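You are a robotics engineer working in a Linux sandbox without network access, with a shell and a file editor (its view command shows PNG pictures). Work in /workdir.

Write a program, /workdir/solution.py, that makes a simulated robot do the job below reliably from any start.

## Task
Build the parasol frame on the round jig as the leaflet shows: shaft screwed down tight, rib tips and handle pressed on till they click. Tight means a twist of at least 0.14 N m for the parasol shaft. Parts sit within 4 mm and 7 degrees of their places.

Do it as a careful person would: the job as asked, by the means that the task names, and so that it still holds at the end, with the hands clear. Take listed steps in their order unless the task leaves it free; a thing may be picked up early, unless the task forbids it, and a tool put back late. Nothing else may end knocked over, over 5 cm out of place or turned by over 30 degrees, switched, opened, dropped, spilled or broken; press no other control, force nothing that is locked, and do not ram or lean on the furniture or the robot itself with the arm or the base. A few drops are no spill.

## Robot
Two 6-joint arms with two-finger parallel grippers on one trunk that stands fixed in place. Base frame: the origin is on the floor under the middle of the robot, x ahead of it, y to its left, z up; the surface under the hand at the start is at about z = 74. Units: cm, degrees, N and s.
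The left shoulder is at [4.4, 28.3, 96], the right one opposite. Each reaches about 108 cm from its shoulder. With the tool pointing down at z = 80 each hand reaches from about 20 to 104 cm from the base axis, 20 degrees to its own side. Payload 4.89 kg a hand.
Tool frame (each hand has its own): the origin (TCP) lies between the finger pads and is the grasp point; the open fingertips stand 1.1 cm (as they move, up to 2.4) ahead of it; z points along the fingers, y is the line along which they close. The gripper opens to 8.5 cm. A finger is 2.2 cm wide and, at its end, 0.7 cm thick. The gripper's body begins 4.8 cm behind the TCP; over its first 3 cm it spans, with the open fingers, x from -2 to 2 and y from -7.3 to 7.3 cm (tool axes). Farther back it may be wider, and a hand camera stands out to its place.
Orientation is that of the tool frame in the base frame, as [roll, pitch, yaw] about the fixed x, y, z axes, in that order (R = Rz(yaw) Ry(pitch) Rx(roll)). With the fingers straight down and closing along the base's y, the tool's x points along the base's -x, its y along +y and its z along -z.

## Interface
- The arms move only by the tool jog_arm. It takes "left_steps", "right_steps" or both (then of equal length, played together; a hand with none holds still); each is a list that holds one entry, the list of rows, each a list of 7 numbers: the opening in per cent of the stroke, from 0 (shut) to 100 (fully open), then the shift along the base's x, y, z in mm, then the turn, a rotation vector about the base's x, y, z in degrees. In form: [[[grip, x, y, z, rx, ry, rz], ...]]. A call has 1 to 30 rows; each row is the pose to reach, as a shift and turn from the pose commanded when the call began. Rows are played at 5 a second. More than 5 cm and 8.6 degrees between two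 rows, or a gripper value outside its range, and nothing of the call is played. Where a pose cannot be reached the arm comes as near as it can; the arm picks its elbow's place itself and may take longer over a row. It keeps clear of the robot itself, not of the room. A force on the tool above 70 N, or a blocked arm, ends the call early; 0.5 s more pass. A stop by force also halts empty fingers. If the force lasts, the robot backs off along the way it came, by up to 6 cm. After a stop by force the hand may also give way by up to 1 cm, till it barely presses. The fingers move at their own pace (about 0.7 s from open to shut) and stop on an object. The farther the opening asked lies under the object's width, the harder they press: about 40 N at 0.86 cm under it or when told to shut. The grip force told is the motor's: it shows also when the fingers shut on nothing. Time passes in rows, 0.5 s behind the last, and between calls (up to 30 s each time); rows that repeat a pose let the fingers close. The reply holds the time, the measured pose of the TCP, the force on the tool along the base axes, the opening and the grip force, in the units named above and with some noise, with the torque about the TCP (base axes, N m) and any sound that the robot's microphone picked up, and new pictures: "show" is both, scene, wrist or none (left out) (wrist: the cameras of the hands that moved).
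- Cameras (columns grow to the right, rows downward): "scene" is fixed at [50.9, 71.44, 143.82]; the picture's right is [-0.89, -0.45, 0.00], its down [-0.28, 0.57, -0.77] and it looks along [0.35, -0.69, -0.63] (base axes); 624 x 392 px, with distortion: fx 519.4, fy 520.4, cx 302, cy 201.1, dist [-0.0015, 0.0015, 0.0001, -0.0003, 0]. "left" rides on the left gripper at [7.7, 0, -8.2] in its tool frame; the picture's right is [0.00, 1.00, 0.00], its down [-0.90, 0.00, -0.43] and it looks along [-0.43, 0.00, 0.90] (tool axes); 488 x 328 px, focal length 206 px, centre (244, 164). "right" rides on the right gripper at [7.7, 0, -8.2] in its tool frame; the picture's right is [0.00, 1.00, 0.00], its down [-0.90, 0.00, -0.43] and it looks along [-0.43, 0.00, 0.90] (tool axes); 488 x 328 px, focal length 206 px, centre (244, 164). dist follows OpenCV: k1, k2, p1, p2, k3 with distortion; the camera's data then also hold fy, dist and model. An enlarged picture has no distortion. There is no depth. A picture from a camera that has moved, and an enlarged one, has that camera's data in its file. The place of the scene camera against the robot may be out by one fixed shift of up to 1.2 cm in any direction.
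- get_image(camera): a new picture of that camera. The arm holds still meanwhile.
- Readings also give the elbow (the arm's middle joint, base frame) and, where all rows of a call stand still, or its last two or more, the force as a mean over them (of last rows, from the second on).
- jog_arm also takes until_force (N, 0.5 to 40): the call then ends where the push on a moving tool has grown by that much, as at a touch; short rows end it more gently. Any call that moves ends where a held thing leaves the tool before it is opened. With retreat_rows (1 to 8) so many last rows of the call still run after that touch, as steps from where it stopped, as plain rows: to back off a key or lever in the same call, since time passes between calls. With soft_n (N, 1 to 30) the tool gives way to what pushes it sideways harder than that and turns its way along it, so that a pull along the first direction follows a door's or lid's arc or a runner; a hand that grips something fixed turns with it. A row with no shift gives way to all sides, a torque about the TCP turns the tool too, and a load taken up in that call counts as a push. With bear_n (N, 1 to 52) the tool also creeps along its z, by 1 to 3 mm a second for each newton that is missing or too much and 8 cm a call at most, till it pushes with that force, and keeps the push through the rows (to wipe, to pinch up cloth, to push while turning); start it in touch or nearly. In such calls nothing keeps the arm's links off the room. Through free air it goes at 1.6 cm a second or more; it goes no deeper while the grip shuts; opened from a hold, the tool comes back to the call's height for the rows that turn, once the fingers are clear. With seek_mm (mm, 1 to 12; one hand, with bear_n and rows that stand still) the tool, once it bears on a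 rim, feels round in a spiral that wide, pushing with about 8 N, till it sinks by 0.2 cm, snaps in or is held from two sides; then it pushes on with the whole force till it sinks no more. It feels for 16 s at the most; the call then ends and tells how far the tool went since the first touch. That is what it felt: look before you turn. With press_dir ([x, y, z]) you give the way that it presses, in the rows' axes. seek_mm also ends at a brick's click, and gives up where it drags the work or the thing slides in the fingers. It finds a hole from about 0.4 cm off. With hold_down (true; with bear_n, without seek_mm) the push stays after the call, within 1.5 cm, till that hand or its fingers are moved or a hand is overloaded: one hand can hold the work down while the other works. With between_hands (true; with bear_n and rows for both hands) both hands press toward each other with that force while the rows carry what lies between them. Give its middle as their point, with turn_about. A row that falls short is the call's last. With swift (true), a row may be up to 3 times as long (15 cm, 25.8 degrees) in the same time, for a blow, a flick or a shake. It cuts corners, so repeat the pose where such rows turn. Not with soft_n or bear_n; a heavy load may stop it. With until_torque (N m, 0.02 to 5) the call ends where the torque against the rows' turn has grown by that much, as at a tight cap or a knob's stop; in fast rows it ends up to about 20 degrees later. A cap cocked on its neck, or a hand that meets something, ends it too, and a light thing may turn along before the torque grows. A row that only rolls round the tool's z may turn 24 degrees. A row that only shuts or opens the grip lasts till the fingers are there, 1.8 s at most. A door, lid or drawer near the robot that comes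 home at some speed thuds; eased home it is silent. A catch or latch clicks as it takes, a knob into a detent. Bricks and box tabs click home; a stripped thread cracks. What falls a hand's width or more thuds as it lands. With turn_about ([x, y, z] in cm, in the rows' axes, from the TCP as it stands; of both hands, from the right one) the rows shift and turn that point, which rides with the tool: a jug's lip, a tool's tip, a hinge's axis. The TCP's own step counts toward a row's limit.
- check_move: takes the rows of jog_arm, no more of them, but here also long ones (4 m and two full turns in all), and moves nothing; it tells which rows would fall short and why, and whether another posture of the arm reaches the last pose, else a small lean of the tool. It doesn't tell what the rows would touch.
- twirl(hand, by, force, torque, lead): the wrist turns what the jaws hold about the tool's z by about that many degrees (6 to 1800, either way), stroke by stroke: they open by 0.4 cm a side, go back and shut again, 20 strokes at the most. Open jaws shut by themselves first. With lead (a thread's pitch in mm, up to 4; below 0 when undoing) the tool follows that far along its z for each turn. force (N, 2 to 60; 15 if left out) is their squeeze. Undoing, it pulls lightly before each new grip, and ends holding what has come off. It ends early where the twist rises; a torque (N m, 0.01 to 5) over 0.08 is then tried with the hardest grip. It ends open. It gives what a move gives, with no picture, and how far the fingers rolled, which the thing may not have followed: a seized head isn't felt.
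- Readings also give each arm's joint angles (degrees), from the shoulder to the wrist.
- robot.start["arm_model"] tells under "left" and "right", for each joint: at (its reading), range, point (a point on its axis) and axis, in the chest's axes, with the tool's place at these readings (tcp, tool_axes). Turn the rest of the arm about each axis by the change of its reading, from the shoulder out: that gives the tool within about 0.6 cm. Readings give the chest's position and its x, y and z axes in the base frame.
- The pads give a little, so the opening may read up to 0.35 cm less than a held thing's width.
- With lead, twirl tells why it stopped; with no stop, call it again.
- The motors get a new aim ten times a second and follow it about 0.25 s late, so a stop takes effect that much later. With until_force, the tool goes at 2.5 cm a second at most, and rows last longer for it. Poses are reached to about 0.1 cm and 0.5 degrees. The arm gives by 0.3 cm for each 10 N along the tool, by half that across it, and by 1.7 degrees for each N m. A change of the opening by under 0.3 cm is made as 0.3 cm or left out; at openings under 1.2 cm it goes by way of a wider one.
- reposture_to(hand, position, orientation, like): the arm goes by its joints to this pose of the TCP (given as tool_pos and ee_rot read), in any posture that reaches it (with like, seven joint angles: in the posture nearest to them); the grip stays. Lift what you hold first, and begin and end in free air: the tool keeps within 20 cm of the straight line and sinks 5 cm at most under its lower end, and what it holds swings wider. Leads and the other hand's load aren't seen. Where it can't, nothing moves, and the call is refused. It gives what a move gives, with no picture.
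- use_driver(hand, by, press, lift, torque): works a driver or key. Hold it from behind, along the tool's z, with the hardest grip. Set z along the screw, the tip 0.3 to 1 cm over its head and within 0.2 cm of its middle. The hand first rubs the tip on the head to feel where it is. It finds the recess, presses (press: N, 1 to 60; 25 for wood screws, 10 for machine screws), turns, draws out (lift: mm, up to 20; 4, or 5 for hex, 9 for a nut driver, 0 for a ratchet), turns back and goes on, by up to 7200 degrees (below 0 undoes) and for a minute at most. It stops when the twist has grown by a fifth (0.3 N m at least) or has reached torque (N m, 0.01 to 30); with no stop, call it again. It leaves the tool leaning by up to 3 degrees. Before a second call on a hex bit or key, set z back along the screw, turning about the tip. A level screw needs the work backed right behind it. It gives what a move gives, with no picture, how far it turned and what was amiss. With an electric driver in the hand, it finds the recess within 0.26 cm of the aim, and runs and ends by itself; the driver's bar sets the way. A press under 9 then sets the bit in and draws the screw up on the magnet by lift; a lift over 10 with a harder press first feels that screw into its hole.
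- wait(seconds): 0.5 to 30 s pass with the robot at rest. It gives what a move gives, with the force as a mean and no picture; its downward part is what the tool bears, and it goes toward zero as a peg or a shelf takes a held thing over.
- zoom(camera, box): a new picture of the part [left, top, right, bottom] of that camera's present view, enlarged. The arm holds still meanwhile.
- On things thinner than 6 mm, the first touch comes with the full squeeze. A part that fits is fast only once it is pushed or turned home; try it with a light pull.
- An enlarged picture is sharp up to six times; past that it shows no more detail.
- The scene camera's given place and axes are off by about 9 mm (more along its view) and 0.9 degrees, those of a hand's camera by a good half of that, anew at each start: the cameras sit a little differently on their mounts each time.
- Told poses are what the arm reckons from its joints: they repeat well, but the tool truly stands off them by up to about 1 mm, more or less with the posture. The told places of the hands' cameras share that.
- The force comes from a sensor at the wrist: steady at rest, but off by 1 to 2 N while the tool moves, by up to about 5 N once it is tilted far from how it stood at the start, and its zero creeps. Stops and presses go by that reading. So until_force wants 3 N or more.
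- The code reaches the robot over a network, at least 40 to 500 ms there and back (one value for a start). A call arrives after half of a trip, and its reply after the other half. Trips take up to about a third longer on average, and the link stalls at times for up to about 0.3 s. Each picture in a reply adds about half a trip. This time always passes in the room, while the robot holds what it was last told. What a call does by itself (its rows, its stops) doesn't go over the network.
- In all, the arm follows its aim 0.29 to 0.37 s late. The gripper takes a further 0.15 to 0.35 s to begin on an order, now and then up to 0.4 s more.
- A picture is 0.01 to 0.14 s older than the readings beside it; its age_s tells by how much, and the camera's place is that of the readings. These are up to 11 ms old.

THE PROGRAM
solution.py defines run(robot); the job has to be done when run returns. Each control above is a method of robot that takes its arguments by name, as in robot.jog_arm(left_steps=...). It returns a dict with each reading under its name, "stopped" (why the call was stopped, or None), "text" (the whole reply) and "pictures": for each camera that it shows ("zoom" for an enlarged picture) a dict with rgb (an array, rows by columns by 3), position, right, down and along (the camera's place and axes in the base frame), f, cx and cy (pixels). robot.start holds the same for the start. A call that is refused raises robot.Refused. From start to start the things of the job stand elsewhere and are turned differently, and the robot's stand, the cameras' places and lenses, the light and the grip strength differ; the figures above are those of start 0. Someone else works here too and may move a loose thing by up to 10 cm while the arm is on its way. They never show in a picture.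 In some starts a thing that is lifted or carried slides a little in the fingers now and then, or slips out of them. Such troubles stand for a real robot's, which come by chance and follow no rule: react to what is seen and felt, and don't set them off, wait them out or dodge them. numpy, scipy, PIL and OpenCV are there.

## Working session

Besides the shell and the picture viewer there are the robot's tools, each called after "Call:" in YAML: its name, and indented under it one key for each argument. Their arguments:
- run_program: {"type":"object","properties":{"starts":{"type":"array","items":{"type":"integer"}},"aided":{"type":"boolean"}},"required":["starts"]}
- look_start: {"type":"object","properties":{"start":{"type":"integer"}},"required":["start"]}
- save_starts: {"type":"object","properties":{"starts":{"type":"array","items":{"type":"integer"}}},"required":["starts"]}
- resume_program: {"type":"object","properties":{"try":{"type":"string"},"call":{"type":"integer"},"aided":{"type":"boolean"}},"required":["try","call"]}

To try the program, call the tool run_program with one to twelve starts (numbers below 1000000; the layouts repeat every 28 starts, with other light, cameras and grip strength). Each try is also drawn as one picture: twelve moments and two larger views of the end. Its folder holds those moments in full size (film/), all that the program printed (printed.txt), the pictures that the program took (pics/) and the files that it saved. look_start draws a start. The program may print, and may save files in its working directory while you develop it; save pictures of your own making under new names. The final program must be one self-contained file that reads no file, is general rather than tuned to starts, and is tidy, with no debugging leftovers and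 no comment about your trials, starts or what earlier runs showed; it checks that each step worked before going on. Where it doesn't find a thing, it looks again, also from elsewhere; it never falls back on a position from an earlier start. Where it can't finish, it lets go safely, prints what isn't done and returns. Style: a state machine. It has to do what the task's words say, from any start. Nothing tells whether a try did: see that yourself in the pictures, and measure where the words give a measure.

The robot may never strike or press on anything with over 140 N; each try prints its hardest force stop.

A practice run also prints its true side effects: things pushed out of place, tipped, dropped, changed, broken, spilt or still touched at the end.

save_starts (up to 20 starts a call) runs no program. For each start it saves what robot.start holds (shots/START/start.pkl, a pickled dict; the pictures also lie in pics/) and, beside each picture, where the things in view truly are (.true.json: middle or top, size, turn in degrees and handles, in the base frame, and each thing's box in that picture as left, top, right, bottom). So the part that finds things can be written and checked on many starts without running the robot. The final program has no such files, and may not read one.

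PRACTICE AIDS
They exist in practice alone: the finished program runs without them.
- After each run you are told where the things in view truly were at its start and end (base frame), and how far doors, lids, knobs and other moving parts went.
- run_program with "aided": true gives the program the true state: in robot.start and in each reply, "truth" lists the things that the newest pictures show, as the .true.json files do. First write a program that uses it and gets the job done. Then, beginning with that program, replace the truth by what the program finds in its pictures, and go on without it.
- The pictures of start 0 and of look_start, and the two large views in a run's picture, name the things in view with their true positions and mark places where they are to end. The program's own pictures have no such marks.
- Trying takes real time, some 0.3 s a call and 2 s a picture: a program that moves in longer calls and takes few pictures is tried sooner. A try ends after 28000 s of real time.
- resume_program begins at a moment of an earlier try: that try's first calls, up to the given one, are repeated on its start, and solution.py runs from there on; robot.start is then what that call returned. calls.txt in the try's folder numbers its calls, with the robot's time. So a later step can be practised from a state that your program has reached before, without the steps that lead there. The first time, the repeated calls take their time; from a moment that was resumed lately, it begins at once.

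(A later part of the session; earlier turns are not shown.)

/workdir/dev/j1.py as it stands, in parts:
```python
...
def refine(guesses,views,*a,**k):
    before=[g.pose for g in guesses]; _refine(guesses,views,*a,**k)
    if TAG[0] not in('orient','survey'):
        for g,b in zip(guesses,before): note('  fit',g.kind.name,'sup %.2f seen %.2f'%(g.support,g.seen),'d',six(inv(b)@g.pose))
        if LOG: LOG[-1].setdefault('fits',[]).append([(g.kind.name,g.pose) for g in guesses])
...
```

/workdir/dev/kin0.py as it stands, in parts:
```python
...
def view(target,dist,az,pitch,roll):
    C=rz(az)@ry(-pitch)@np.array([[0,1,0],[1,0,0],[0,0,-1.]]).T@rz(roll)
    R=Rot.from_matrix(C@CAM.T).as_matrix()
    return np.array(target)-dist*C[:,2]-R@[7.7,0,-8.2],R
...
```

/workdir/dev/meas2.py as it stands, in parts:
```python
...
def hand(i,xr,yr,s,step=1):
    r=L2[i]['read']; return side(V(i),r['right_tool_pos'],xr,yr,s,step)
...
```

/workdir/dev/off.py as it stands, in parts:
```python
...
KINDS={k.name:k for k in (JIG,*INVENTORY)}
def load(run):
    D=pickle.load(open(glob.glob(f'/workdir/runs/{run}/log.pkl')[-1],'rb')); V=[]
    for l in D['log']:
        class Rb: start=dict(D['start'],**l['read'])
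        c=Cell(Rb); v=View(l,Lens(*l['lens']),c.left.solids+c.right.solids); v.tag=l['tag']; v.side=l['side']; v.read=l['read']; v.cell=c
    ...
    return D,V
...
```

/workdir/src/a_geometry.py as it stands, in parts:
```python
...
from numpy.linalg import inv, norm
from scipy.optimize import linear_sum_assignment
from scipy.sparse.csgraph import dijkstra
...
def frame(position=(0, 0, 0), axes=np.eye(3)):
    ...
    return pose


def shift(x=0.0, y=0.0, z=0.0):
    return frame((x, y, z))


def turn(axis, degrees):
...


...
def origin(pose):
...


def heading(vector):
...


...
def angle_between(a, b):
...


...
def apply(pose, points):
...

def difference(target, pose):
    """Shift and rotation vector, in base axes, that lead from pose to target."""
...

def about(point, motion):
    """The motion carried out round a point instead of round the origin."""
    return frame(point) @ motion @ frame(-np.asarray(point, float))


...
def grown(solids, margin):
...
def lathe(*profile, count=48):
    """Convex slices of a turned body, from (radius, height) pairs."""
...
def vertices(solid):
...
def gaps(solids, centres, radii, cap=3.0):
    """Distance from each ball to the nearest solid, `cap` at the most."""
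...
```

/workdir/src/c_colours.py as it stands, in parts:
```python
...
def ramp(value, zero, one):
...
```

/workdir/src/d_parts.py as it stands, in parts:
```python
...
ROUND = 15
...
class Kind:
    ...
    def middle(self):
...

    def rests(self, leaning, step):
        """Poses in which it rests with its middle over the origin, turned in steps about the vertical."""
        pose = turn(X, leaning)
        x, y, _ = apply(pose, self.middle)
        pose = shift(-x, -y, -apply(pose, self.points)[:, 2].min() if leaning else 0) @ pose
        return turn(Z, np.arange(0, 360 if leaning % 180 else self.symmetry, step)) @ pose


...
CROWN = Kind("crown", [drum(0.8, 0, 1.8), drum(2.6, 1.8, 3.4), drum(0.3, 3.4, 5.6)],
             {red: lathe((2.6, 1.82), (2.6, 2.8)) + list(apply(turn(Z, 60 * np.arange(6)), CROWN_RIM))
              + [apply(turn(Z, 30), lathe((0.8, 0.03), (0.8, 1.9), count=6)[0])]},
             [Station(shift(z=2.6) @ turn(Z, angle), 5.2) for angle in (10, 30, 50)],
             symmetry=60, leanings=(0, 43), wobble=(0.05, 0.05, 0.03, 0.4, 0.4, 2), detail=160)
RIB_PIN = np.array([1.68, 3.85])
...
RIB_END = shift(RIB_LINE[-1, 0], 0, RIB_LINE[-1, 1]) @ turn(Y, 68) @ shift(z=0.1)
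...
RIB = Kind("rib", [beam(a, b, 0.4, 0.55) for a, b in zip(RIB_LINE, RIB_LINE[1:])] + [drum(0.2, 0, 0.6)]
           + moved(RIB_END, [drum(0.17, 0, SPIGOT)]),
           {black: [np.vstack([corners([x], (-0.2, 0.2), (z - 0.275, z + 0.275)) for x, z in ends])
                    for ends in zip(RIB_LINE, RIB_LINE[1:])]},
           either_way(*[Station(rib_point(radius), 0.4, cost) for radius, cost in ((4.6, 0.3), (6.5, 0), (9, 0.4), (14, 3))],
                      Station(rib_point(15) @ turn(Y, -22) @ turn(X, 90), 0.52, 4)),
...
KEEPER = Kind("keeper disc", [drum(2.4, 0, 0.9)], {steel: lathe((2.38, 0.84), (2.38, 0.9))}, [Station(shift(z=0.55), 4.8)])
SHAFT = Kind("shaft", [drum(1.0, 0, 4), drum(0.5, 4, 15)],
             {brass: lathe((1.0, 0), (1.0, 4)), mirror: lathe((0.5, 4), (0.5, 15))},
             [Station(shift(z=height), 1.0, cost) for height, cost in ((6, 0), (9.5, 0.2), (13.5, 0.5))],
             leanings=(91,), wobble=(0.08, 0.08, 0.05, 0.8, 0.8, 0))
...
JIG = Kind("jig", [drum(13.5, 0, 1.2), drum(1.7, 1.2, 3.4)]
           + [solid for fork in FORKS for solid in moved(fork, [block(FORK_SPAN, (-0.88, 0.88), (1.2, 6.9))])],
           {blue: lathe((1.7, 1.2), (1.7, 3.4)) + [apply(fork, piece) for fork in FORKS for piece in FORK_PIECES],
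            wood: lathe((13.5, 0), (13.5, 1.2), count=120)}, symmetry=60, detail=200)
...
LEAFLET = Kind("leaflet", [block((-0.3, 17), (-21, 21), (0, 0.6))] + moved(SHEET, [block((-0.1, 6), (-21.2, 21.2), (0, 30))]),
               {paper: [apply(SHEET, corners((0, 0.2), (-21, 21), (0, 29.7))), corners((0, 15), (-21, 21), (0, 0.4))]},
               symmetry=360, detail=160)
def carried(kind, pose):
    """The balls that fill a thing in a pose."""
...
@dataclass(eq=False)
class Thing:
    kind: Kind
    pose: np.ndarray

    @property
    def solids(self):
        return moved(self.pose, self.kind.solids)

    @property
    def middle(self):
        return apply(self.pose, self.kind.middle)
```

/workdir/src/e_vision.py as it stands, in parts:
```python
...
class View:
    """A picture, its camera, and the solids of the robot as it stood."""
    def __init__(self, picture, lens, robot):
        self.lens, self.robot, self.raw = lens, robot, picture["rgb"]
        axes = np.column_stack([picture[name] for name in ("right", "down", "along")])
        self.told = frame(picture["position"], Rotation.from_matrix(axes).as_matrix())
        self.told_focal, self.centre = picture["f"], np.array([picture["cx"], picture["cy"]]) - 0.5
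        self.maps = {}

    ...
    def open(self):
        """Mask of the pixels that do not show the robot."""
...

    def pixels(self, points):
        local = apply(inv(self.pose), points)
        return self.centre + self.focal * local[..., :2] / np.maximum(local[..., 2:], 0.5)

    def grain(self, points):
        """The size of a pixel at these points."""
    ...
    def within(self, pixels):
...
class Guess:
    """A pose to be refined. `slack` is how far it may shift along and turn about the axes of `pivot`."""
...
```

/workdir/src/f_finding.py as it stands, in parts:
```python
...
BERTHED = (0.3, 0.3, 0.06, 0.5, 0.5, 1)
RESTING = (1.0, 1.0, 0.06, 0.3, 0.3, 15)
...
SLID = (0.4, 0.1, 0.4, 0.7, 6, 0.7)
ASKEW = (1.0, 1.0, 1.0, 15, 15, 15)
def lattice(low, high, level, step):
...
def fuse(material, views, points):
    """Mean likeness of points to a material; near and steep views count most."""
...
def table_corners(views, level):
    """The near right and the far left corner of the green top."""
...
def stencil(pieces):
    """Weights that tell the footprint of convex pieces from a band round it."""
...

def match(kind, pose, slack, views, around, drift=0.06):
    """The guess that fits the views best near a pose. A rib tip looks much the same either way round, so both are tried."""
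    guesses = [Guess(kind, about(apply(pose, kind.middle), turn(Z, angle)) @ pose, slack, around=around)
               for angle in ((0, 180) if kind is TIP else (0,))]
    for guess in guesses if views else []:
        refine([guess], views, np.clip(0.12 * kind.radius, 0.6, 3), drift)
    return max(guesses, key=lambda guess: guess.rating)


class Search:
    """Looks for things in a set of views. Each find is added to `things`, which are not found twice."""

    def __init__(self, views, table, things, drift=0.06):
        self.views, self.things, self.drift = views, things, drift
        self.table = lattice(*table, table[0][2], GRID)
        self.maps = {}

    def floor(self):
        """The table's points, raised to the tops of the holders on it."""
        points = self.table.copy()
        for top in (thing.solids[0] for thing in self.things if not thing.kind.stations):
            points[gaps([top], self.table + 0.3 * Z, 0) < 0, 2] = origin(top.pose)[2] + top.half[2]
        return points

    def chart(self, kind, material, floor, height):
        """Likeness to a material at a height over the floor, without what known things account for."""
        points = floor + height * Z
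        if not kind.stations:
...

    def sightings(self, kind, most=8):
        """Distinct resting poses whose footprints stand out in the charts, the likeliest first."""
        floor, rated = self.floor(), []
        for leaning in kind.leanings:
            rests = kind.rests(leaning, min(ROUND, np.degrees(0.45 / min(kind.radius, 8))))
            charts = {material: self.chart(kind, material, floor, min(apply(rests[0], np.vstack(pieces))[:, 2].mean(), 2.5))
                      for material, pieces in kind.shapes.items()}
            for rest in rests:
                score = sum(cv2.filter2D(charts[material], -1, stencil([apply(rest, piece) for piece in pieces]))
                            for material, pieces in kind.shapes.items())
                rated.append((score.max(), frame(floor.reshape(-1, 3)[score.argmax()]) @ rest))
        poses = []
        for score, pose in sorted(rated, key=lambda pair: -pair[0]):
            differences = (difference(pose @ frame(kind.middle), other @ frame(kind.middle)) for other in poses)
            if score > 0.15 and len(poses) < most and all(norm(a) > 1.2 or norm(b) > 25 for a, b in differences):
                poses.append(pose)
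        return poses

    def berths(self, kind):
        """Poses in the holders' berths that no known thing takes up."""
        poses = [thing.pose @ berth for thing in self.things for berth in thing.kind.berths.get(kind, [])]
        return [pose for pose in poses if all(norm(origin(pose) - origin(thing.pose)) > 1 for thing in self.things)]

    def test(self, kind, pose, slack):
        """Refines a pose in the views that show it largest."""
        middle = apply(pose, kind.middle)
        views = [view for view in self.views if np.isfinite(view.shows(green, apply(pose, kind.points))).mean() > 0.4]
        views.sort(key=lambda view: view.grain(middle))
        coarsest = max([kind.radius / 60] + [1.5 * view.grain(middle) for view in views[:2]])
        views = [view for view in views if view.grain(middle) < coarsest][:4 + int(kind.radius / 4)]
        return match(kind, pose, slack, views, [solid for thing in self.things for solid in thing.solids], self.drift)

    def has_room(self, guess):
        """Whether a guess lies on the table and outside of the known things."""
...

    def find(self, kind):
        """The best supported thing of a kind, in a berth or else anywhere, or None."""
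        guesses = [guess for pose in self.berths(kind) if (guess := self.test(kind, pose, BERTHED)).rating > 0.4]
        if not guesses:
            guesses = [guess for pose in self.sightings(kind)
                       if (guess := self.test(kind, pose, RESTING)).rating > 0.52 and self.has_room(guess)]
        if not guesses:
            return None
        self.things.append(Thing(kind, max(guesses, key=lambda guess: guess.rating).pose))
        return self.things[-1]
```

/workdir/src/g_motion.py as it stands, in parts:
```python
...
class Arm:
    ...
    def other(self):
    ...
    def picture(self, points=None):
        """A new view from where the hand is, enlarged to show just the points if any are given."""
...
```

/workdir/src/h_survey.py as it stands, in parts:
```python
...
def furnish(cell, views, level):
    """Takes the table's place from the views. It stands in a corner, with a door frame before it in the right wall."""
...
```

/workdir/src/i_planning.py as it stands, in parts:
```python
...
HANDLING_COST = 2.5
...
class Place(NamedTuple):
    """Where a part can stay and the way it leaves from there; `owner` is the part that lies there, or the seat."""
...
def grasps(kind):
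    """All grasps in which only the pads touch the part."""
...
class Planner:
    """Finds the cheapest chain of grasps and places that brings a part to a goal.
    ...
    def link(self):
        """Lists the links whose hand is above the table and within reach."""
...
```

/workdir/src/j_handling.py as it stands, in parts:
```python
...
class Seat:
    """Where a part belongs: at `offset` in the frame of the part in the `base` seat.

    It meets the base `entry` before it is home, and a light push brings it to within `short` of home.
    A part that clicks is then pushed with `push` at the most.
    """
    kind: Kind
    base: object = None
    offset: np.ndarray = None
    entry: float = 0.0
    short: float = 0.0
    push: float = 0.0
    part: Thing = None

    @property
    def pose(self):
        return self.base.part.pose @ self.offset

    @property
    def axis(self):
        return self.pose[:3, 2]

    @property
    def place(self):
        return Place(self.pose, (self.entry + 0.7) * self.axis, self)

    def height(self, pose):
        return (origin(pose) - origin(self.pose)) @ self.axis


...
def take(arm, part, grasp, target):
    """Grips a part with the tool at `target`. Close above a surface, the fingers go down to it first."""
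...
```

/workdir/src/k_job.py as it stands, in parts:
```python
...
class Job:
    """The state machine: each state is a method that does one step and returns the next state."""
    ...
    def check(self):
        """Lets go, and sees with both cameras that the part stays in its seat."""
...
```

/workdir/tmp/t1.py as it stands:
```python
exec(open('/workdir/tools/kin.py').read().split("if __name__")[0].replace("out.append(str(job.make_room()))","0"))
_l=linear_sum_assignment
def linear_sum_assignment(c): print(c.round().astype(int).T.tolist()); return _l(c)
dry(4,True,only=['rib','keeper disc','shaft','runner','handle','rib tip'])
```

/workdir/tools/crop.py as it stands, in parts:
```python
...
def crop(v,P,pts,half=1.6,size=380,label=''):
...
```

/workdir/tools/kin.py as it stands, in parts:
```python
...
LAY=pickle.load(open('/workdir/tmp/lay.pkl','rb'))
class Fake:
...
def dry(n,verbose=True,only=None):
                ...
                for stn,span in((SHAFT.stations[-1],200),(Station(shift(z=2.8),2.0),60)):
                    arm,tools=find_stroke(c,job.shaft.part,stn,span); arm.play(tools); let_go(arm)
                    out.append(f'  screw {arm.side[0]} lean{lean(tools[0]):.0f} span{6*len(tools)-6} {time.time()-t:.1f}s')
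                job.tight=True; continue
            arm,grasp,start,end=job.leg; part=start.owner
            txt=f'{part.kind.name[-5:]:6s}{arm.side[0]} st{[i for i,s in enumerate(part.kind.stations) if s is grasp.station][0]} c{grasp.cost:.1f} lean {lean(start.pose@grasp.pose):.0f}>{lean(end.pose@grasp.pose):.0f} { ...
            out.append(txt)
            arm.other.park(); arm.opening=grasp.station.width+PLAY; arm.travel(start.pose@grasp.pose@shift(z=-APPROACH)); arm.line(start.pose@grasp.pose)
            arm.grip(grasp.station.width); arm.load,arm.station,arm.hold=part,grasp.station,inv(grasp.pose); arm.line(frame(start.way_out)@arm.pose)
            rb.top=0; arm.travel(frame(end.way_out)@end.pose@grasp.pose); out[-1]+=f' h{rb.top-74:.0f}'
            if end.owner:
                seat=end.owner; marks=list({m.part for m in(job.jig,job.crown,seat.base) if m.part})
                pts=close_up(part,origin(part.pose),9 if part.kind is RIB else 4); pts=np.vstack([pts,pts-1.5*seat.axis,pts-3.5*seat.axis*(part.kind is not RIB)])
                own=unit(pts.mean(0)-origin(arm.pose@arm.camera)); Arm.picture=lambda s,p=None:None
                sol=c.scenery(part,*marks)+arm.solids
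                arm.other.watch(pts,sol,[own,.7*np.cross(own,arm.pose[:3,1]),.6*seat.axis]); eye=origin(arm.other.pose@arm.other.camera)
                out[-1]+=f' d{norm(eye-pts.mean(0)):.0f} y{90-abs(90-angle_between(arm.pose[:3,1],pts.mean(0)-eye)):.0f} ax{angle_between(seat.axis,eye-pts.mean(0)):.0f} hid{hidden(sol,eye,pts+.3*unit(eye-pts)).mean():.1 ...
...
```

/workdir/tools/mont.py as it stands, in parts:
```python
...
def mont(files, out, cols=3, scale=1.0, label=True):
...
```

```bash
cd /workdir && grep -n "pic " runs/018_start2/trace.txt | awk '$2>=150 && $2<=172' ; python3 - <<'E'
exec(open('/workdir/tools/crop.py').read().split("if __name__")[0])
D,V=load('018_start2'); L=D['log']
idx=[i for i,l in enumerate(L) if l['tag'] in('pick','insert','check')][:6]; print(idx,[L[i]['tag'] for i in idx])
P=np.array([66.8,-6.65,76]); c=[t for t in V[idx[1]].things if t.kind is CROWN][0]; P=c.middle
sv=[i for i in range(idx[1]-18,idx[1]) if V[i].within(V[i].pixels(P))]; sv.sort(key=lambda i:V[i].grain(P)); print(sv,[round(V[i].grain(P),2) for i in sv])
ims=[crop(V[i],P,[],4.5,300,str(i)) for i in sv[:3]+[idx[1]]]
for i in idx[2:6]:
    c=[t for t in V[i].things if t.kind is CROWN][0]; ims.append(crop(V[i],c.middle,[],4.5,300,str(i)))
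mont(ims,'/workdir/tmp/m.png',4,1)
E
```

```text
162:     150 zoom right pic 68
164:     152 get_image right pic 69
165:     153 zoom right pic 70
171:     156 zoom left pic 71
180:     163 zoom left pic 72
182:     165 zoom right pic 73
192:     170 zoom left pic 74
193:     171 zoom right pic 75
[52, 71, 72, 73, 74, 75] ['pick', 'pick', 'insert', 'insert', 'check', 'check']
[60, 59, 62, 55, 57, 61, 69] [np.float64(0.09), np.float64(0.14), np.float64(0.14), np.float64(0.2), np.float64(0.22), np.float64(0.22), np.float64(0.31)]
```

View /workdir/tmp/m.png

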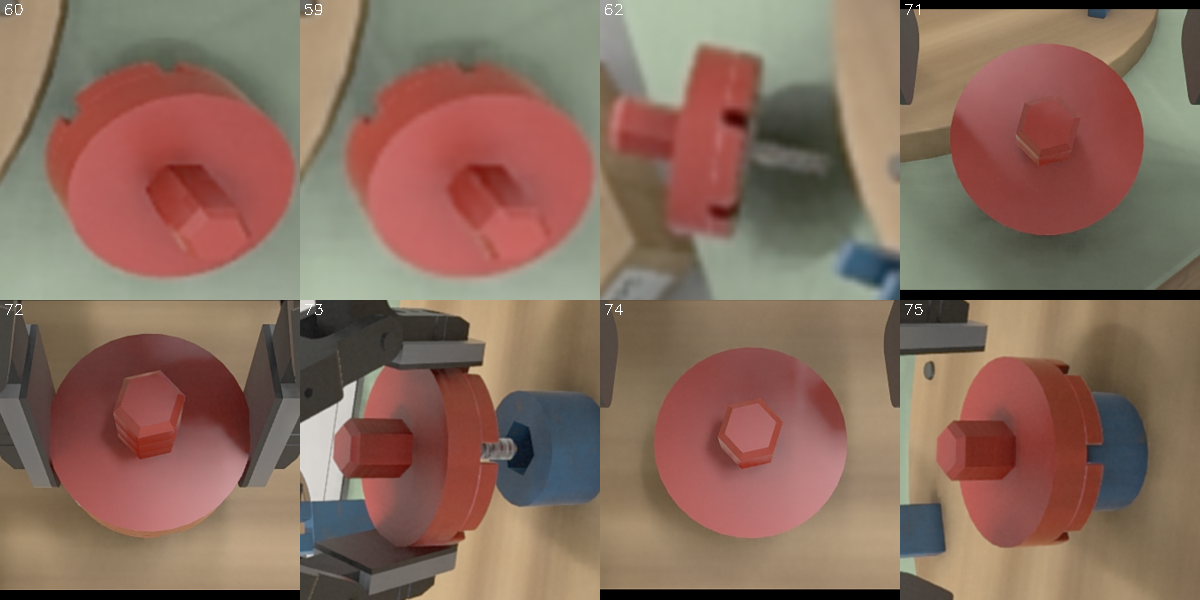

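```bash
cd /workdir && cat > tmp/f1.py <<'E'
exec(open('/workdir/dev/off.py').read())
for run in sys.argv[1:]:
    D,V=load(run); L=D['log']; done=set()
    for i,l in enumerate(L):
        if l['tag']=='insert' and l.get('fits'):
            n,p=l['fits'][0][0]; K=KINDS[n]
            if n in done or K in(RIB,SHAFT,KEEPER): continue
            done.add(n)
            arm=getattr(V[i-1].cell,V[i-1].side); mid=apply(p,[0,0,2.6] if K is CROWN else K.middle); out=[]
            for a in(0,180):
                best=0
                for sp in((0,20,40) if K is CROWN and a else (0,)):
                    g=Guess(K,about(mid,turn(arm.pose[:3,1],a))@p@turn(Z,sp),SLID,arm.pose@shift(z=1.5),[s for t in V[i].things if norm(t.middle-mid)>1.2 for s in t.solids])
                    refine([g],V[i-1:i+1],.5,drift=.1); out.append(round(g.support,2))
            print(run,n,np.array(out))
E
python3 tmp/f1.py 018_start2 018_start1 018_start3 018_start5 018_start7 018_start10
```

```text
018_start2 crown [0.65 0.77 0.84 0.75]
018_start1 crown [0.83 0.61 0.6  0.62]
018_start1 runner [0.9  0.46]
018_start1 handle [0.96 0.64]
018_start1 rib tip [0.95 0.87]
018_start3 crown [0.72 0.47 0.49 0.48]
018_start3 runner [0.92 0.45]
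018_start3 handle [0.95 0.62]
018_start3 rib tip [0.8  0.78]
018_start5 crown [0.8  0.67 0.65 0.65]
018_start5 runner [0.93 0.42]
018_start5 handle [0.97 0.62]
018_start5 rib tip [0.92 0.9 ]
018_start7 crown [0.86 0.7  0.7  0.66]
018_start7 runner [0.94 0.47]
018_start7 handle [0.98 0.65]
018_start7 rib tip [0.98 0.96]
018_start10 crown [0.8  0.6  0.62 0.6 ]
018_start10 runner [0.95 0.44]
018_start10 handle [0.93 0.59]
018_start10 rib tip [0.93 0.91]
```

```bash
cd /workdir && tools/e <<'E'
sub('e_', '''        beyond = np.minimum(alike[:, at + 4], alike[:, at + 9]) * ramp(contrast, 150, 80)
''','''        faint = ramp(contrast, 70, 30) if material is black else ramp(contrast, 150, 80)
        beyond = np.minimum(alike[:, at + 4], alike[:, at + 9]) * faint
''')
sub('d_','''    of `symmetry` about z. On a flat top it can rest with any of the `leanings` about x. Once fitted, it may
    still shift along and turn about its axes by `wobble`.
''','''    of `symmetry` about z, and much the same after any of the `lookalikes`. On a flat top it can rest with any of the
    `leanings` about x. Once fitted, it may still shift along and turn about its axes by `wobble`.
''','''    leanings: tuple = (0,)
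''','''    lookalikes: tuple = ()
    leanings: tuple = (0,)
''','''             symmetry=60, leanings=(0, 43), wobble''','''             symmetry=60, lookalikes=tuple(turn(Z, np.arange(6, 60, 6))), leanings=(0, 43, 136),
             wobble''','wobble=(0.08, 0.08, 0.03, 1, 0.3, 1.5)','wobble=(0.12, 0.08, 0.03, 1, 0.3, 1.5)',
'''           leanings=(89.4,))''','''           lookalikes=(shift(z=2.55) @ turn(Y, 180),), leanings=(89.4,))''')
sub('k_','''fork @ shift(RIB_PIN[0], 0, RIB_PIN[1]), 1.2)''','''fork @ shift(RIB_PIN[0] + 0.1, 0, RIB_PIN[1]), 1.2)''',
'''            starts, goals, between = [start], [goal], goals
''','''            starts, goals, between = [start], [goal], goals
            starts += [Place(rib.part.pose, owner=rib.part, cost=5 * HANDLING_COST) for rib in self.ribs if rib.part]
''','''        take(arm, part, grasp, guess.pose @ grasp.pose)
''','''        take(arm, part, grasp, guess.pose @ grasp.pose)
        for rib in self.ribs:
            rib.part = None if rib.part is part else rib.part
''')
E
sed -i 's/            arm.grip(grasp.station.width); arm.load/            for r in job.ribs: r.part=None if r.part is part else r.part\n&/' tools/kin.py; time python3 tmp/t1.py
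```

```text
[[7, 7, 7, 7, 7, 7], [50, 50, 16, 50, 50, 50], [15, 15, 16, 15, 15, 15], [50, 50, 12, 15, 50, 16], [50, 13, 9, 10, 11, 10], [6, 5, 5, 5, 5, 5]]
[[50, 50, 50, 50, 50], [15, 15, 16, 15, 15], [50, 50, 15, 50, 16], [50, 13, 10, 11, 10], [6, 5, 5, 5, 5]]
[[7, 7, 7, 7, 7], [15, 15, 15, 15, 15], [50, 50, 15, 50, 16], [50, 13, 10, 11, 10], [6, 5, 5, 5, 5]]
[[7, 7, 7, 7], [15, 15, 15, 15], [50, 15, 50, 16], [13, 10, 11, 10]]
[[7, 7, 7, 7], [50, 15, 50, 16], [13, 10, 11, 10], [5, 5, 5, 5]]
[[7, 7, 7], [50, 50, 16], [13, 11, 10]]
[[7, 7, 7], [13, 11, 10], [5, 5, 5]]
[[7, 7], [5, 5]]
[[5]]
== 4 t=921 calls=309 legs=25
rib   l st2 c0.8 lean 40>40 [79. 20.]>seat -30 p2.0s h13 d29 y20 ax70 hid0.0 2.8s
rib   r st2 c0.0 lean 40>40 [94. -5.]>seat 30 p0.9s h15 d29 y20 ax70 hid0.0 1.7s
rib   l st5 c0.4 lean 0>0 [86. 34.]>seat 150 p0.9s h14 d29 y17 ax82 hid0.2 1.7s
rib   r st2 c0.0 lean 20>20 [91. -3.]>seat -90 p0.7s h15 d29 y8 ax82 hid0.0 1.4s
rib   l st3 c0.0 lean 10>10 [80. 23.]>seat 150 p0.6s h13 d29 y20 ax70 hid0.0 1.4s
rib   l st3 c0.3 lean 30>30 [91. -3.]>seat 90 p0.4s h14 d29 y25 ax70 hid0.0 1.2s
rib   l st4 c0.4 lean 10>10 [82. 26.]>seat -150 p0.3s h14 d29 y90 ax70 hid0.0 1.2s
rib   l st2 c0.8 lean 40>40 [85. 31.]>seat -30 p0.2s h19 d29 y20 ax70 hid0.0 1.0s
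rib   l st3 c0.0 lean 10>10 [83. 28.]>seat 150 p0.1s h16 d29 y20 ax70 hid0.0 0.9s
 disc r st0 c1.5 lean 20>20 [ 96. -53.]>seat 67 p0.1s h15 d29 y8 ax82 hid0.1 1.2s
shaft r st1 c0.5 lean 20>20 [101. -40.]>seat 67 p0.2s h19 d22 y8 ax82 hid0.1 0.8s
unner r st0 c0.0 lean 30>30 [ 74. -52.]>seat 67 p0.3s h28 d22 y8 ax82 hid0.3 0.9s
andle r st0 c0.8 lean 16>80 [ 91. -20.]>seat 67 p0.3s h31 d22 y8 ax82 hid0.1 1.0s
b tip r st1 c1.3 lean 1>1 [ 82. -42.]>[ 90. -26.] p4.0s h7 4.1s
b tip r st0 c1.5 lean 21>61 [ 90. -26.]>seat -30 p0.6s h12 d29 y21 ax111 hid0.3 1.2s
b tip r st1 c1.3 lean 1>1 [ 82. -39.]>[76. 10.] p1.1s h15 1.6s
b tip l st0 c1.5 lean 21>61 [76. 10.]>seat 30 p0.2s h17 d29 y22 ax111 hid0.3 0.9s
b tip r st1 c1.3 lean 1>1 [ 81. -30.]>[ 92. -26.] p7.0s h7 7.2s
b tip r st0 c0.8 lean 9>19 [ 92. -26.]>seat -90 p0.3s h12 d29 y90 ax124 hid0.0 0.9s
b tip r st1 c1.3 lean 1>1 [ 81. -36.]>[78.  9.] p4.9s h15 5.3s
b tip l st0 c0.8 lean 1>26 [78.  9.]>seat 90 p0.2s h11 d38 y90 ax124 hid0.0 0.9s
b tip r st1 c1.3 lean 1>1 [ 81. -33.]>[ 76. -17.] p6.3s h7 6.4s
b tip r st0 c0.8 lean 9>12 [ 76. -17.]>seat -150 p0.2s h14 d29 y20 ax83 hid0.4 0.8s
b tip r st1 c1.3 lean 1>1 [ 80. -27.]>[76.  9.] p7.1s h15 7.5s
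b tip l st0 c0.8 lean 9>12 [76.  9.]>seat 150 p0.2s h12 d29 y17 ax73 hid0.4 0.8s
real	0m55.095s
user	1m22.304s
sys	0m0.995s
```

```bash
cd /workdir && tools/e <<'E'
sub('a_','''from scipy.optimize''','''from scipy.ndimage import map_coordinates
from scipy.optimize''','''def about(point, motion):''','''def near(pose, other, distance, angle):
    offset, rotation = difference(pose, other)
    return norm(offset) < distance and norm(rotation) < angle


def about(point, motion):''')
sub('d_','''    def rests(self, leaning, step):''','''    def spun_like(self, pose, other):
        """Of the poses that are the same for this kind, the one nearest to another."""
        poses = pose @ self.spins
        return poses[norm(difference(poses, other)[1], axis=1).argmin()]

    def rests(self, leaning, step):''','''class Thing:
    kind: Kind
    pose: np.ndarray
''','''class Thing:
    """A `stray` thing does not rest on a flat top or in a holder, but lies on or against others."""
    kind: Kind
    pose: np.ndarray
    stray: bool = False
''')
s=open('/workdir/src/f_finding.py').read()
a=s.index('def match('); b=s.index('class Search')
s=s[:a]+'''def match(kind, pose, slack, views, around, drift=0.06):
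    """The guess that fits the views best near a pose or near one of its lookalikes."""
    def fit(start):
        guess = Guess(kind, start, slack, around=around)
        if views:
            refine([guess], views, np.clip(0.12 * kind.radius, 0.6, 3), drift)
        return guess

    first = fit(pose)
    others = [fit(first.pose @ lookalike) for lookalike in kind.lookalikes if first.rating > 0.25]
    best = max([first] + others, key=lambda guess: guess.rating)
    best.pose = kind.spun_like(best.pose, pose)
    return best


def distinct(kind, scores, poses, most):
    """The best scored poses that differ from each other."""
    kept, centred = [], frame(kind.middle)
    for i in np.argsort(scores)[::-1]:
        if scores[i] < 0.15 or len(kept) == most:
            break
        if not any(near(kind.spun_like(poses[i], other) @ centred, other @ centred, 1.2, 25) for other in kept):
            kept.append(poses[i])
    return kept


'''+s[b:]
a=s.index('    def sightings('); b=s.index('    def berths(')
s=s[:a]+'''    def sightings(self, kind):
        """Resting poses whose footprints stand out in the charts."""
        floor, rated = self.floor(), []
        for leaning in kind.leanings:
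            rests = kind.rests(leaning, min(ROUND, np.degrees(0.45 / min(kind.radius, 8))))
            charts = {material: self.chart(kind, material, floor, min(apply(rests[0], np.vstack(pieces))[:, 2].mean(), 2.5))
                      for material, pieces in kind.shapes.items()}
            for rest in rests:
                score = sum(cv2.filter2D(charts[material], -1, stencil([apply(rest, piece) for piece in pieces]))
                            for material, pieces in kind.shapes.items())
                rated.append((score.max(), frame(floor.reshape(-1, 3)[score.argmax()]) @ rest))
        return distinct(kind, *zip(*rated), 6 + 2 * len(kind.leanings))

    def strays(self, kind, step=0.3, count=30000):
        """Poses in any attitude that fill space of the kind's colours in which nothing known stands."""
        low, high = self.table[0, 0], self.table[-1, -1]
        points = np.stack([lattice(low, high, low[2] + height, step) for height in np.arange(0, 11, step)])
        space = np.array([np.max([fuse(material, self.views, layer) for material in kind.shapes], 0) for layer in points])
        space[space > 0.2] *= gaps(self.solids, points[space > 0.2], 0.15) > 0
        if not (space > 0.5).any():
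            return []
        random, reach = np.random.default_rng(0), np.ptp(kind.points, axis=0) / 2 + 1
        probes = random.uniform(-reach, reach, (20000, 3))
        outside = gaps(kind.solids, probes + kind.middle, 0)
        inner, band = probes[outside < -0.08][:50], probes[np.abs(outside - 0.6) < 0.2][:50]

        def score(poses):
            within, around = (map_coordinates(space, (apply(poses, each) - low).T[[2, 0, 1]] / step, order=1).T.mean(-1)
                              for each in (inner, band))
            return within - around

        poses = frame(random.choice(points[space > 0.5], count), Rotation.random(count, random).as_matrix())
        poses = poses @ frame(-random.choice(inner, count))
        poses = poses[np.argsort(score(poses))[-200:]]
        for spread in np.geomspace(0.5, 0.05, 20):
            shifts, turns = random.normal(0, spread, (2, 40, 3)) * np.linspace(0, 1, 40)[:, None]
            trials = poses[:, None] @ frame(shifts * reach / 2, Rotation.from_rotvec(turns * reach / reach.max() / 1.5).as_matrix())
            poses = trials[np.arange(len(poses)), score(trials).argmax(1)]
        return distinct(kind, score(poses), poses @ frame(-kind.middle), 8)

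'''+s[b:]
s=s.replace('''    def floor(self):''','''    @property
    def solids(self):
        return [solid for thing in self.things for solid in thing.solids]

    def floor(self):''').replace('views, [solid for thing in self.things for solid in thing.solids], self.drift)','views, self.solids, self.drift)')
a=s.index('    def find(')
s=s[:a]+'''    def find(self, kind, seats=()):
        """The best supported thing of a kind, or None. A part that is not seen well at rest is looked for astray too."""
        resting, astray = [guess for pose in self.berths(kind) if (guess := self.test(kind, pose, BERTHED)).rating > 0.4], []
        if not resting:
            resting = [guess for pose in self.sightings(kind)
                       if (guess := self.test(kind, pose, RESTING)).rating > 0.52 and self.has_room(guess)]
            need = max([0.52] + [guess.rating + 0.08 for guess in resting])
            if kind.stations and need < 0.78:
                astray = [guess for pose in seats if (guess := self.test(kind, pose, ASKEW)).rating > need]
                astray += [guess for pose in self.strays(kind)
                           if (guess := self.test(kind, pose, ASKEW)).rating > need and self.has_room(guess)]
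        if not resting + astray:
            return None
        self.things.append(Thing(kind, max(resting + astray, key=lambda guess: guess.rating).pose, bool(astray)))
        return self.things[-1]
'''
open('/workdir/src/f_finding.py','w').write(s)
E
grep -n "near\b" src/*.py | grep -v '"""' | head -20
cat > tmp/f2.py <<'E'
exec(open('/workdir/dev/off.py').read())
# hide one known thing, and look for it astray
for run in sys.argv[2:]:
    D,V=load(run); L=D['log']
    ends=[i for i in range(len(L)-1) if L[i]['tag']=='survey' and L[i+1]['tag']!='survey']; e=ends[-1]
    views=V[e-17:e+1]; things=V[e+1].things; jig=things[0]; table=table_corners(views,jig.pose[2,3])
    for n in sys.argv[1].split(','):
        c=[t for t in things if t.kind.name==n]
        for t in c[:1]+c[3:4]:
            t0=time.time(); S=Search(views,table,[x for x in things if x is not t]); P=S.strays(t.kind); t1=time.time()
            G=[S.test(t.kind,p,ASKEW) for p in P]; ref=S.test(t.kind,t.pose,RESTING)
            if not G: print(run,n,'none'); continue
            g=max(G,key=lambda g:g.rating); M=frame(t.kind.middle)
            print(run,n,'ref %.2f'%ref.rating,np.array([x.rating for x in G]),'err',np.r_[difference(t.kind.spun_like(g.pose,t.pose)@M,t.pose@M)].round(1),S.has_room(g),'%.0f+%.0fs'%(t1-t0,time.time()-t1),flush=True)
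E
timeout 550 python3 tmp/f2.py "rib,crown,shaft,keeper disc,handle,runner,rib tip" 018_start2
```

```text
src/a_geometry.py:83:def near(pose, other, distance, angle):
src/f_finding.py:69:        if not any(near(kind.spun_like(poses[i], other) @ centred, other @ centred, 1.2, 25) for other in kept):
src/g_motion.py:137:        near, far = self.cell.table
src/g_motion.py:139:        return middle[:, 2] - near[2] * ((middle[:, 0] > near[0] + 1) & (middle[:, 1] < far[1] - 1))
src/h_survey.py:24:    near, far = cell.table
src/h_survey.py:25:    return Thing(Kind("unknown", [block(*zip(near, far + TALLEST_THING * Z))], {}), frame())
src/i_planning.py:54:    near, far = cell.table
src/i_planning.py:55:    spots = lattice(near + [6, 14, 0], far - [22, 14, 0], near[2], 2.0).reshape(-1, 3)
src/i_planning.py:58:    costs = np.where(room > kind.radius + 2.5, (8 - room) / 5 + norm(spots - (near + far) / 2, axis=1) / 40, np.inf)
018_start2 rib ref 0.95 [0.43 0.44 0.57 0.53 0.36 0.41 0.32 0.82] err [ 1.1 17.4  1.7 -9.3 43.8  9.8] True 5+1s
018_start2 rib ref 0.93 [0.41 0.45 0.42 0.52 0.49 0.38 0.53 0.46] err [ 38.  -74.5  -3.3 -43.1 -37.6  54.4] False 5+1s
018_start2 crown ref 0.77 [0.64 0.78 0.66 0.68 0.65 0.95 0.24 0.54] err [  -0.9    0.7    1.3 -151.6  -59.1  -73.9] True 4+6s
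018_start2 shaft ref 0.73 [0.22 0.24 0.02 0.13 0.25 0.16 0.02 0.07] err [-34.4  15.1  -5.3 -97.5  -2.5   5.4] True 8+0s
018_start2 keeper disc ref 0.98 [0.99 0.   0.   0.03 0.   0.   0.   0.43] err [   0.     0.    -0.1   -4.2 -177.7    0. ] True 5+0s
018_start2 handle ref 1.00 [1.   0.82 0.99 0.83 0.43 0.83 0.5  0.49] err [ 0.  -0.  -0.  -6.5  3.6  0.2] True 4+1s
018_start2 runner ref 0.99 [0.81 0.99 0.96 0.8  0.79 0.23 0.41 0.55] err [-0.   0.1  0.2  1.4  0.3  5.6] True 4+1s
018_start2 rib tip ref 0.94 [0.94 0.94 0.65 0.44 0.   0.45 0.   0.83] err [0.  0.  0.1 5.4 1.  0.7] True 5+1s
018_start2 rib tip ref 0.93 [0.93 0.93 0.43 0.   0.44 0.45 0.   0.27] err [ 0.   0.   0.1  6.8  3.4 -0.1] True 5+1s
```

```bash
cd /workdir && sed -i 's/def near(pose, other, distance, angle)/def within(pose, other, distance, angle)/' src/a_geometry.py && sed -i 's/any(near(kind/any(within(kind/' src/f_finding.py && cat > tmp/f3.py <<'E'
exec(open('/workdir/dev/off.py').read())
ims=[]
for run in sys.argv[1:]:
    D,V=load(run); L=D['log']
    ends=[i for i in range(len(L)-1) if L[i]['tag']=='survey' and L[i+1]['tag']!='survey']; e=ends[-1]
    views=V[e-17:e+1]; things=V[e+1].things; jig=things[0]; table=table_corners(views,jig.pose[2,3])
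    t=[t for t in things if t.kind is RIB][3]; S=Search(views,table,[x for x in things if x is not t])
    low,high=table; step=.3
    points = np.stack([lattice(low, high, low[2] + height, step) for height in np.arange(0, 11, step)])
    space=np.array([fuse(black,views,l) for l in points]); a=space.max(0)
    space[space > 0.2] *= gaps(S.solids, points[space > 0.2], 0.15) > 0
    b=space.max(0); im=(np.dstack([b,b,a])*255).astype('u1')[::-1,::-1]; ims.append(im.copy())
mont(ims,'/workdir/tmp/m.png',2,1.6)
E
python3 tmp/f3.py 018_start2 018_start4 018_start11 018_start7
```

```text
(no output)
```

View /workdir/tmp/m.png

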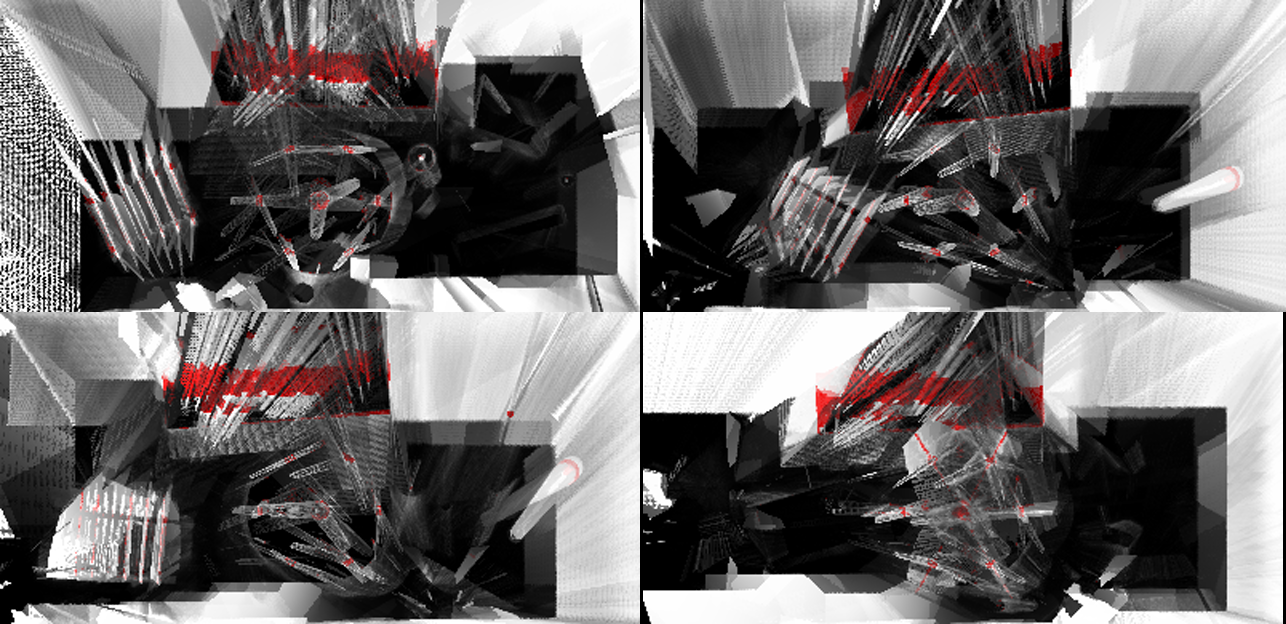

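```bash
cd /workdir && tools/e <<'E'
sub('a_','import map_coordinates','import map_coordinates, uniform_filter')
sub('e_','''        self.lens, self.robot, self.raw = lens, robot, picture["rgb"]
''','''        self.picture, self.lens, self.robot, self.raw = picture, lens, robot, picture["rgb"]
''','''    def pixels(self, points):''','''    def without(self, solids):
        """The same view with more solids masked out."""
        return View(self.picture, self.lens, self.robot + solids)

    def pixels(self, points):''')
s=open('/workdir/src/f_finding.py').read()
a=s.index('    def strays('); b=s.index('        random, reach =')
s=s[:a]+'''    def strays(self, kind, spot, step=0.25, count=40000):
        """Poses in any attitude round a spot that fill space of the kind's colours in which nothing known stands."""
        low, high = np.clip([spot - 19, spot + 19], self.table[0, 0], self.table[-1, -1])
        alike = [solid for thing in self.things if thing.kind in (kind, LEAFLET) for solid in thing.solids[thing.kind is LEAFLET:]]
        views = [view.without(grown(alike, 0.1)) for view in self.views]
        points = np.stack([lattice(low, high + step, low[2] + height, step) for height in np.arange(0, 11, step)])
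        space = np.array([np.max([fuse(material, views, layer) for material in kind.shapes], 0) for layer in points])
        space[space > 0.2] *= gaps(self.solids, points[space > 0.2], 0.15) > 0
        seeds = points[space - uniform_filter(space, int((2 * np.ptp(kind.points, axis=0).min() + 1) / step)) > 0.35]
        if not len(seeds):
            return []
'''+s[b:]
s=s.replace('random.choice(points[space > 0.5], count)','random.choice(seeds, count)')
open('/workdir/src/f_finding.py','w').write(s)
E
python3 - <<'E'
exec(open('/workdir/dev/off.py').read())
print(vertices(grown(RIB.solids,.1)[0]).shape)
E
```

```text
(32, 3)
```

```bash
cd /workdir && tools/e <<'E'
sub('a_','''        return apply(solid.pose, lathe((solid.radius, -solid.half[2]), (solid.radius, solid.half[2]), count=16)[0])
''','''        rim = lathe((solid.radius, -solid.half[2]), (solid.radius, solid.half[2]), count=16)[0]
        return apply(solid.pose, rim + np.sign(rim) * solid.half * [1, 1, 0])
''')
sub('f_','for solid in thing.solids[thing.kind is LEAFLET:]]','for solid in thing.solids]',
'''        poses = poses[np.argsort(score(poses))[-200:]]
''','''        poses = poses[angle_between(poses[:, :3, 2], Z) < max(kind.leanings) + 60]
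        poses = poses[np.argsort(score(poses))[-200:]]
''')
E
sed -i 's/S.strays(t.kind)/S.strays(t.kind,t.middle+[3,-4,0])/' tmp/f2.py; timeout 570 python3 tmp/f2.py "rib" 018_start2 018_start4 018_start11 018_start7 018_start1 018_start3 018_start5 018_start6
```

```text
018_start2 rib ref 0.95 [0.37 0.36 0.84 0.37 0.94 0.38 0.64 0.36] err [   0.    -0.    -0.1   39.3   15.5 -174.8] True 3+1s
018_start2 rib ref 0.93 [0.76 0.51 0.61 0.89 0.85 0.57 0.92 0.66] err [  -0.1   -0.     0.1   37.3   17.3 -175.2] True 3+1s
018_start4 rib ref 0.93 [0.84 0.87 0.63 0.63 0.72 0.48 0.64 0.47] err [   0.8   -0.5    0.2   37.8  -21.8 -174.6] True 3+1s
018_start4 rib ref 0.87 [0.47 0.51 0.49 0.14 0.49 0.49 0.45 0.43] err [ -15.2    5.     5.3   88.4 -148.9    5.9] True 3+1s
018_start11 rib ref 0.94 [0.44 0.5  0.11 0.36 0.32 0.86 0.76 0.37] err [   1.1   -0.1    0.3   44.8   -0.3 -174.3] True 3+1s
018_start11 rib ref 0.91 [0.37 0.49 0.31 0.2  0.62 0.45 0.44 0.21] err [  4.8   0.9   2.4  63.2  24.7 130.4] True 3+1s
018_start7 rib ref 0.64 [0.14 0.14 0.14 0.14 0.05 0.13 0.33 0.1 ] err [-13.8  -1.    1.8 -32.2  47.   11.4] True 3+1s
018_start7 rib ref 0.72 [0.22 0.19 0.59 0.24 0.23 0.19 0.23 0.7 ] err [-0.2  0.6 -0.2  1.3 -3.1  2.5] False 3+1s
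018_start1 rib ref 0.91 [0.67 0.65 0.74 0.73 0.66 0.68 0.63 0.67] err [  -0.1    0.     0.6 -168.3    1.2  -29.2] True 3+1s
018_start1 rib ref 0.87 [0.72 0.66 0.7  0.68 0.74 0.62 0.65 0.64] err [ -0.6   0.1   3.5 -41.6  -1.4 175. ] True 3+1s
018_start3 rib ref 0.93 [0.58 0.65 0.65 0.55 0.63 0.61 0.66 0.67] err [ 21.7   7.4   3.7 103.8 118.1  51.4] True 3+1s
018_start3 rib ref 0.88 [0.63 0.65 0.57 0.81 0.78 0.63 0.77 0.65] err [  11.2   13.4    1.9    2.7   40.4 -175.1] True 3+1s
018_start5 rib ref 0.83 [0.58 0.09 0.57 0.07 0.11 0.06 0.54 0.12] err [ 1.5  0.6  3.9 -4.8 -0.2 -1. ] True 3+1s
018_start5 rib ref 0.79 [0.1  0.13 0.05 0.09 0.32 0.06 0.35 0.1 ] err [-11.2 -19.6  -1.6 -24.6   9.7 -92.5] True 3+1s
018_start6 rib ref 0.97 [0.85 0.95 0.5  0.89 0.19 0.57 0.8  0.91] err [ -0.1  -0.   -0.5 167.6  48.2  39.9] True 3+1s
018_start6 rib ref 0.91 [0.79 0.65 0.78 0.33 0.34 0.33 0.25 0.34] err [  2.    0.6   0.6 -45.8 -12.2 173.6] True 3+1s
```

```bash
cd /workdir && cat > tmp/t3.py <<'E'
exec(open('/workdir/tools/kin.py').read().split("def dry")[0])
rng=np.random.default_rng(1)
for n in (0,9):
    rb=Fake(n); job=Job(rb); c=job.cell
    c.things=[Thing(KINDS[k],p.copy()) for k,p in LAY[n]]; jig=job.jig.part=next(t for t in c.things if t.kind is JIG)
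    x,y,z=origin(jig.pose); table_corners=lambda v,l:(np.array([x-21,y-60,z]),np.array([x+37.5,y+60,z])); furnish(c,None,z)
    rib=next(t for t in c.things if t.kind is RIB); k=0
    while k<10:
        R=RIB.rests(rng.choice([90,-90]),10); rib.pose=shift(x+rng.uniform(-15,8),y+rng.uniform(5,30),z)@R[rng.integers(len(R))]
        B=carried(RIB,rib.pose)
        if gaps([s for t in c.things if t is not rib for s in t.solids],B[:,:3],B[:,3]).min()<.3: continue
        k+=1
        print(n,rib.middle[:2].round(),round(heading(rib.pose[:3,0])),np.array([Planner(c,RIB,[Place(rib.pose,owner=rib)],[],[s.place]).cost for s in job.ribs]).round(),flush=True)
E
timeout 500 python3 tmp/t3.py
```

```text
0 [74. 17.] -20 [inf inf inf inf inf inf]
0 [67. 22.] 90 [inf inf inf inf inf inf]
0 [72. 13.] 30 [inf inf inf inf inf inf]
0 [90. 25.] 70 [inf inf inf inf inf inf]
0 [69. 22.] 130 [inf inf inf inf inf inf]
0 [88. 23.] -70 [inf inf inf inf inf inf]
0 [89. 30.] 100 [inf inf inf inf inf inf]
0 [89. 25.] -110 [inf inf inf inf inf inf]
0 [69.  8.] 60 [inf inf inf inf inf inf]
0 [68. 25.] 80 [inf inf inf inf inf inf]
9 [74. 22.] 120 [inf inf inf inf inf inf]
9 [79. 20.] 170 [inf inf inf inf inf inf]
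9 [75. 19.] 130 [inf inf inf inf inf inf]
9 [79. 30.] 80 [inf inf inf inf inf inf]
9 [79. 24.] 130 [inf inf inf inf inf inf]
9 [83. 15.] 40 [inf inf inf inf inf inf]
9 [86. 22.] -170 [inf inf inf inf inf inf]
9 [82. 24.] -30 [inf inf inf inf inf inf]
9 [79. 22.] 150 [inf inf inf inf inf inf]
9 [76. 27.] -50 [inf inf inf inf inf inf]
```

```bash
cd /workdir && cat >> tmp/t3.py <<'E'
        P=Planner(c,RIB,[Place(rib.pose,owner=rib)],[],[s.place for s in job.ribs]); P.link()
        w=np.array([P.grasps[h//2].station.width for h in P.hand]); L=np.flatnonzero(w>.5); print(np.bincount(P.place[L],minlength=7)); P.check(L); L=L[np.isfinite(P.costs[L])]; print(np.bincount(P.place[L],minlength=7))
        for p in range(7):
            l=L[P.place[L]==p]; print(p,sorted({(int(h%2),int(round(heading(P.grasps[h//2].pose[:3,2])))) for h in P.hand[l]}))
        if k>1: sys.exit()
E
python3 tmp/t3.py
```

```text
0 [74. 17.] -20 [inf inf inf inf inf inf]
[ 18 469 652 666 485 140 140]
[  0   4 185 133   0   0   0]
0 []
1 [(0, -159)]
2 [(0, -169), (0, 138), (0, 148), (0, 159), (0, 169), (0, 180), (1, -169), (1, -159), (1, 169), (1, 180)]
3 [(0, -169), (0, 159), (0, 169), (0, 180), (1, -169), (1, -159), (1, -148), (1, 169), (1, 180)]
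4 []
5 []
6 []
0 [67. 22.] 90 [inf inf inf inf inf inf]
[ 24 469 652 666 485 140 140]
[  4   4 185 133   0   0   0]
0 [(0, 90)]
1 [(0, -159)]
2 [(0, -169), (0, 138), (0, 148), (0, 159), (0, 169), (0, 180), (1, -169), (1, -159), (1, 169), (1, 180)]
3 [(0, -169), (0, 159), (0, 169), (0, 180), (1, -169), (1, -159), (1, -148), (1, 169), (1, 180)]
4 []
5 []
6 []
```

```bash
cd /workdir && python3 - <<'E'
exec(open('/workdir/tools/crop.py').read().split("if __name__")[0])
ims=[]
for run in('018_start2','018_start6'):
    D,V=load(run); L=D['log']
    e=[i for i in range(len(L)-1) if L[i]['tag']=='survey' and L[i+1]['tag']!='survey'][0]
    r=[t for t in V[e+1].things if t.kind is RIB][2]
    for P in(origin(r.pose@RIB_END),apply(r.pose,[0,0,.6])):
        sv=[i for i in range(e-17,e+1) if V[i].within(V[i].pixels(P))]; sv.sort(key=lambda i:V[i].grain(P))
        ims+=[crop(V[i],P,[],3.5,300,str(i)) for i in sv[:2]]
mont(ims,'/workdir/tmp/m.png',4,1)
E
```

```text
(no output)
```

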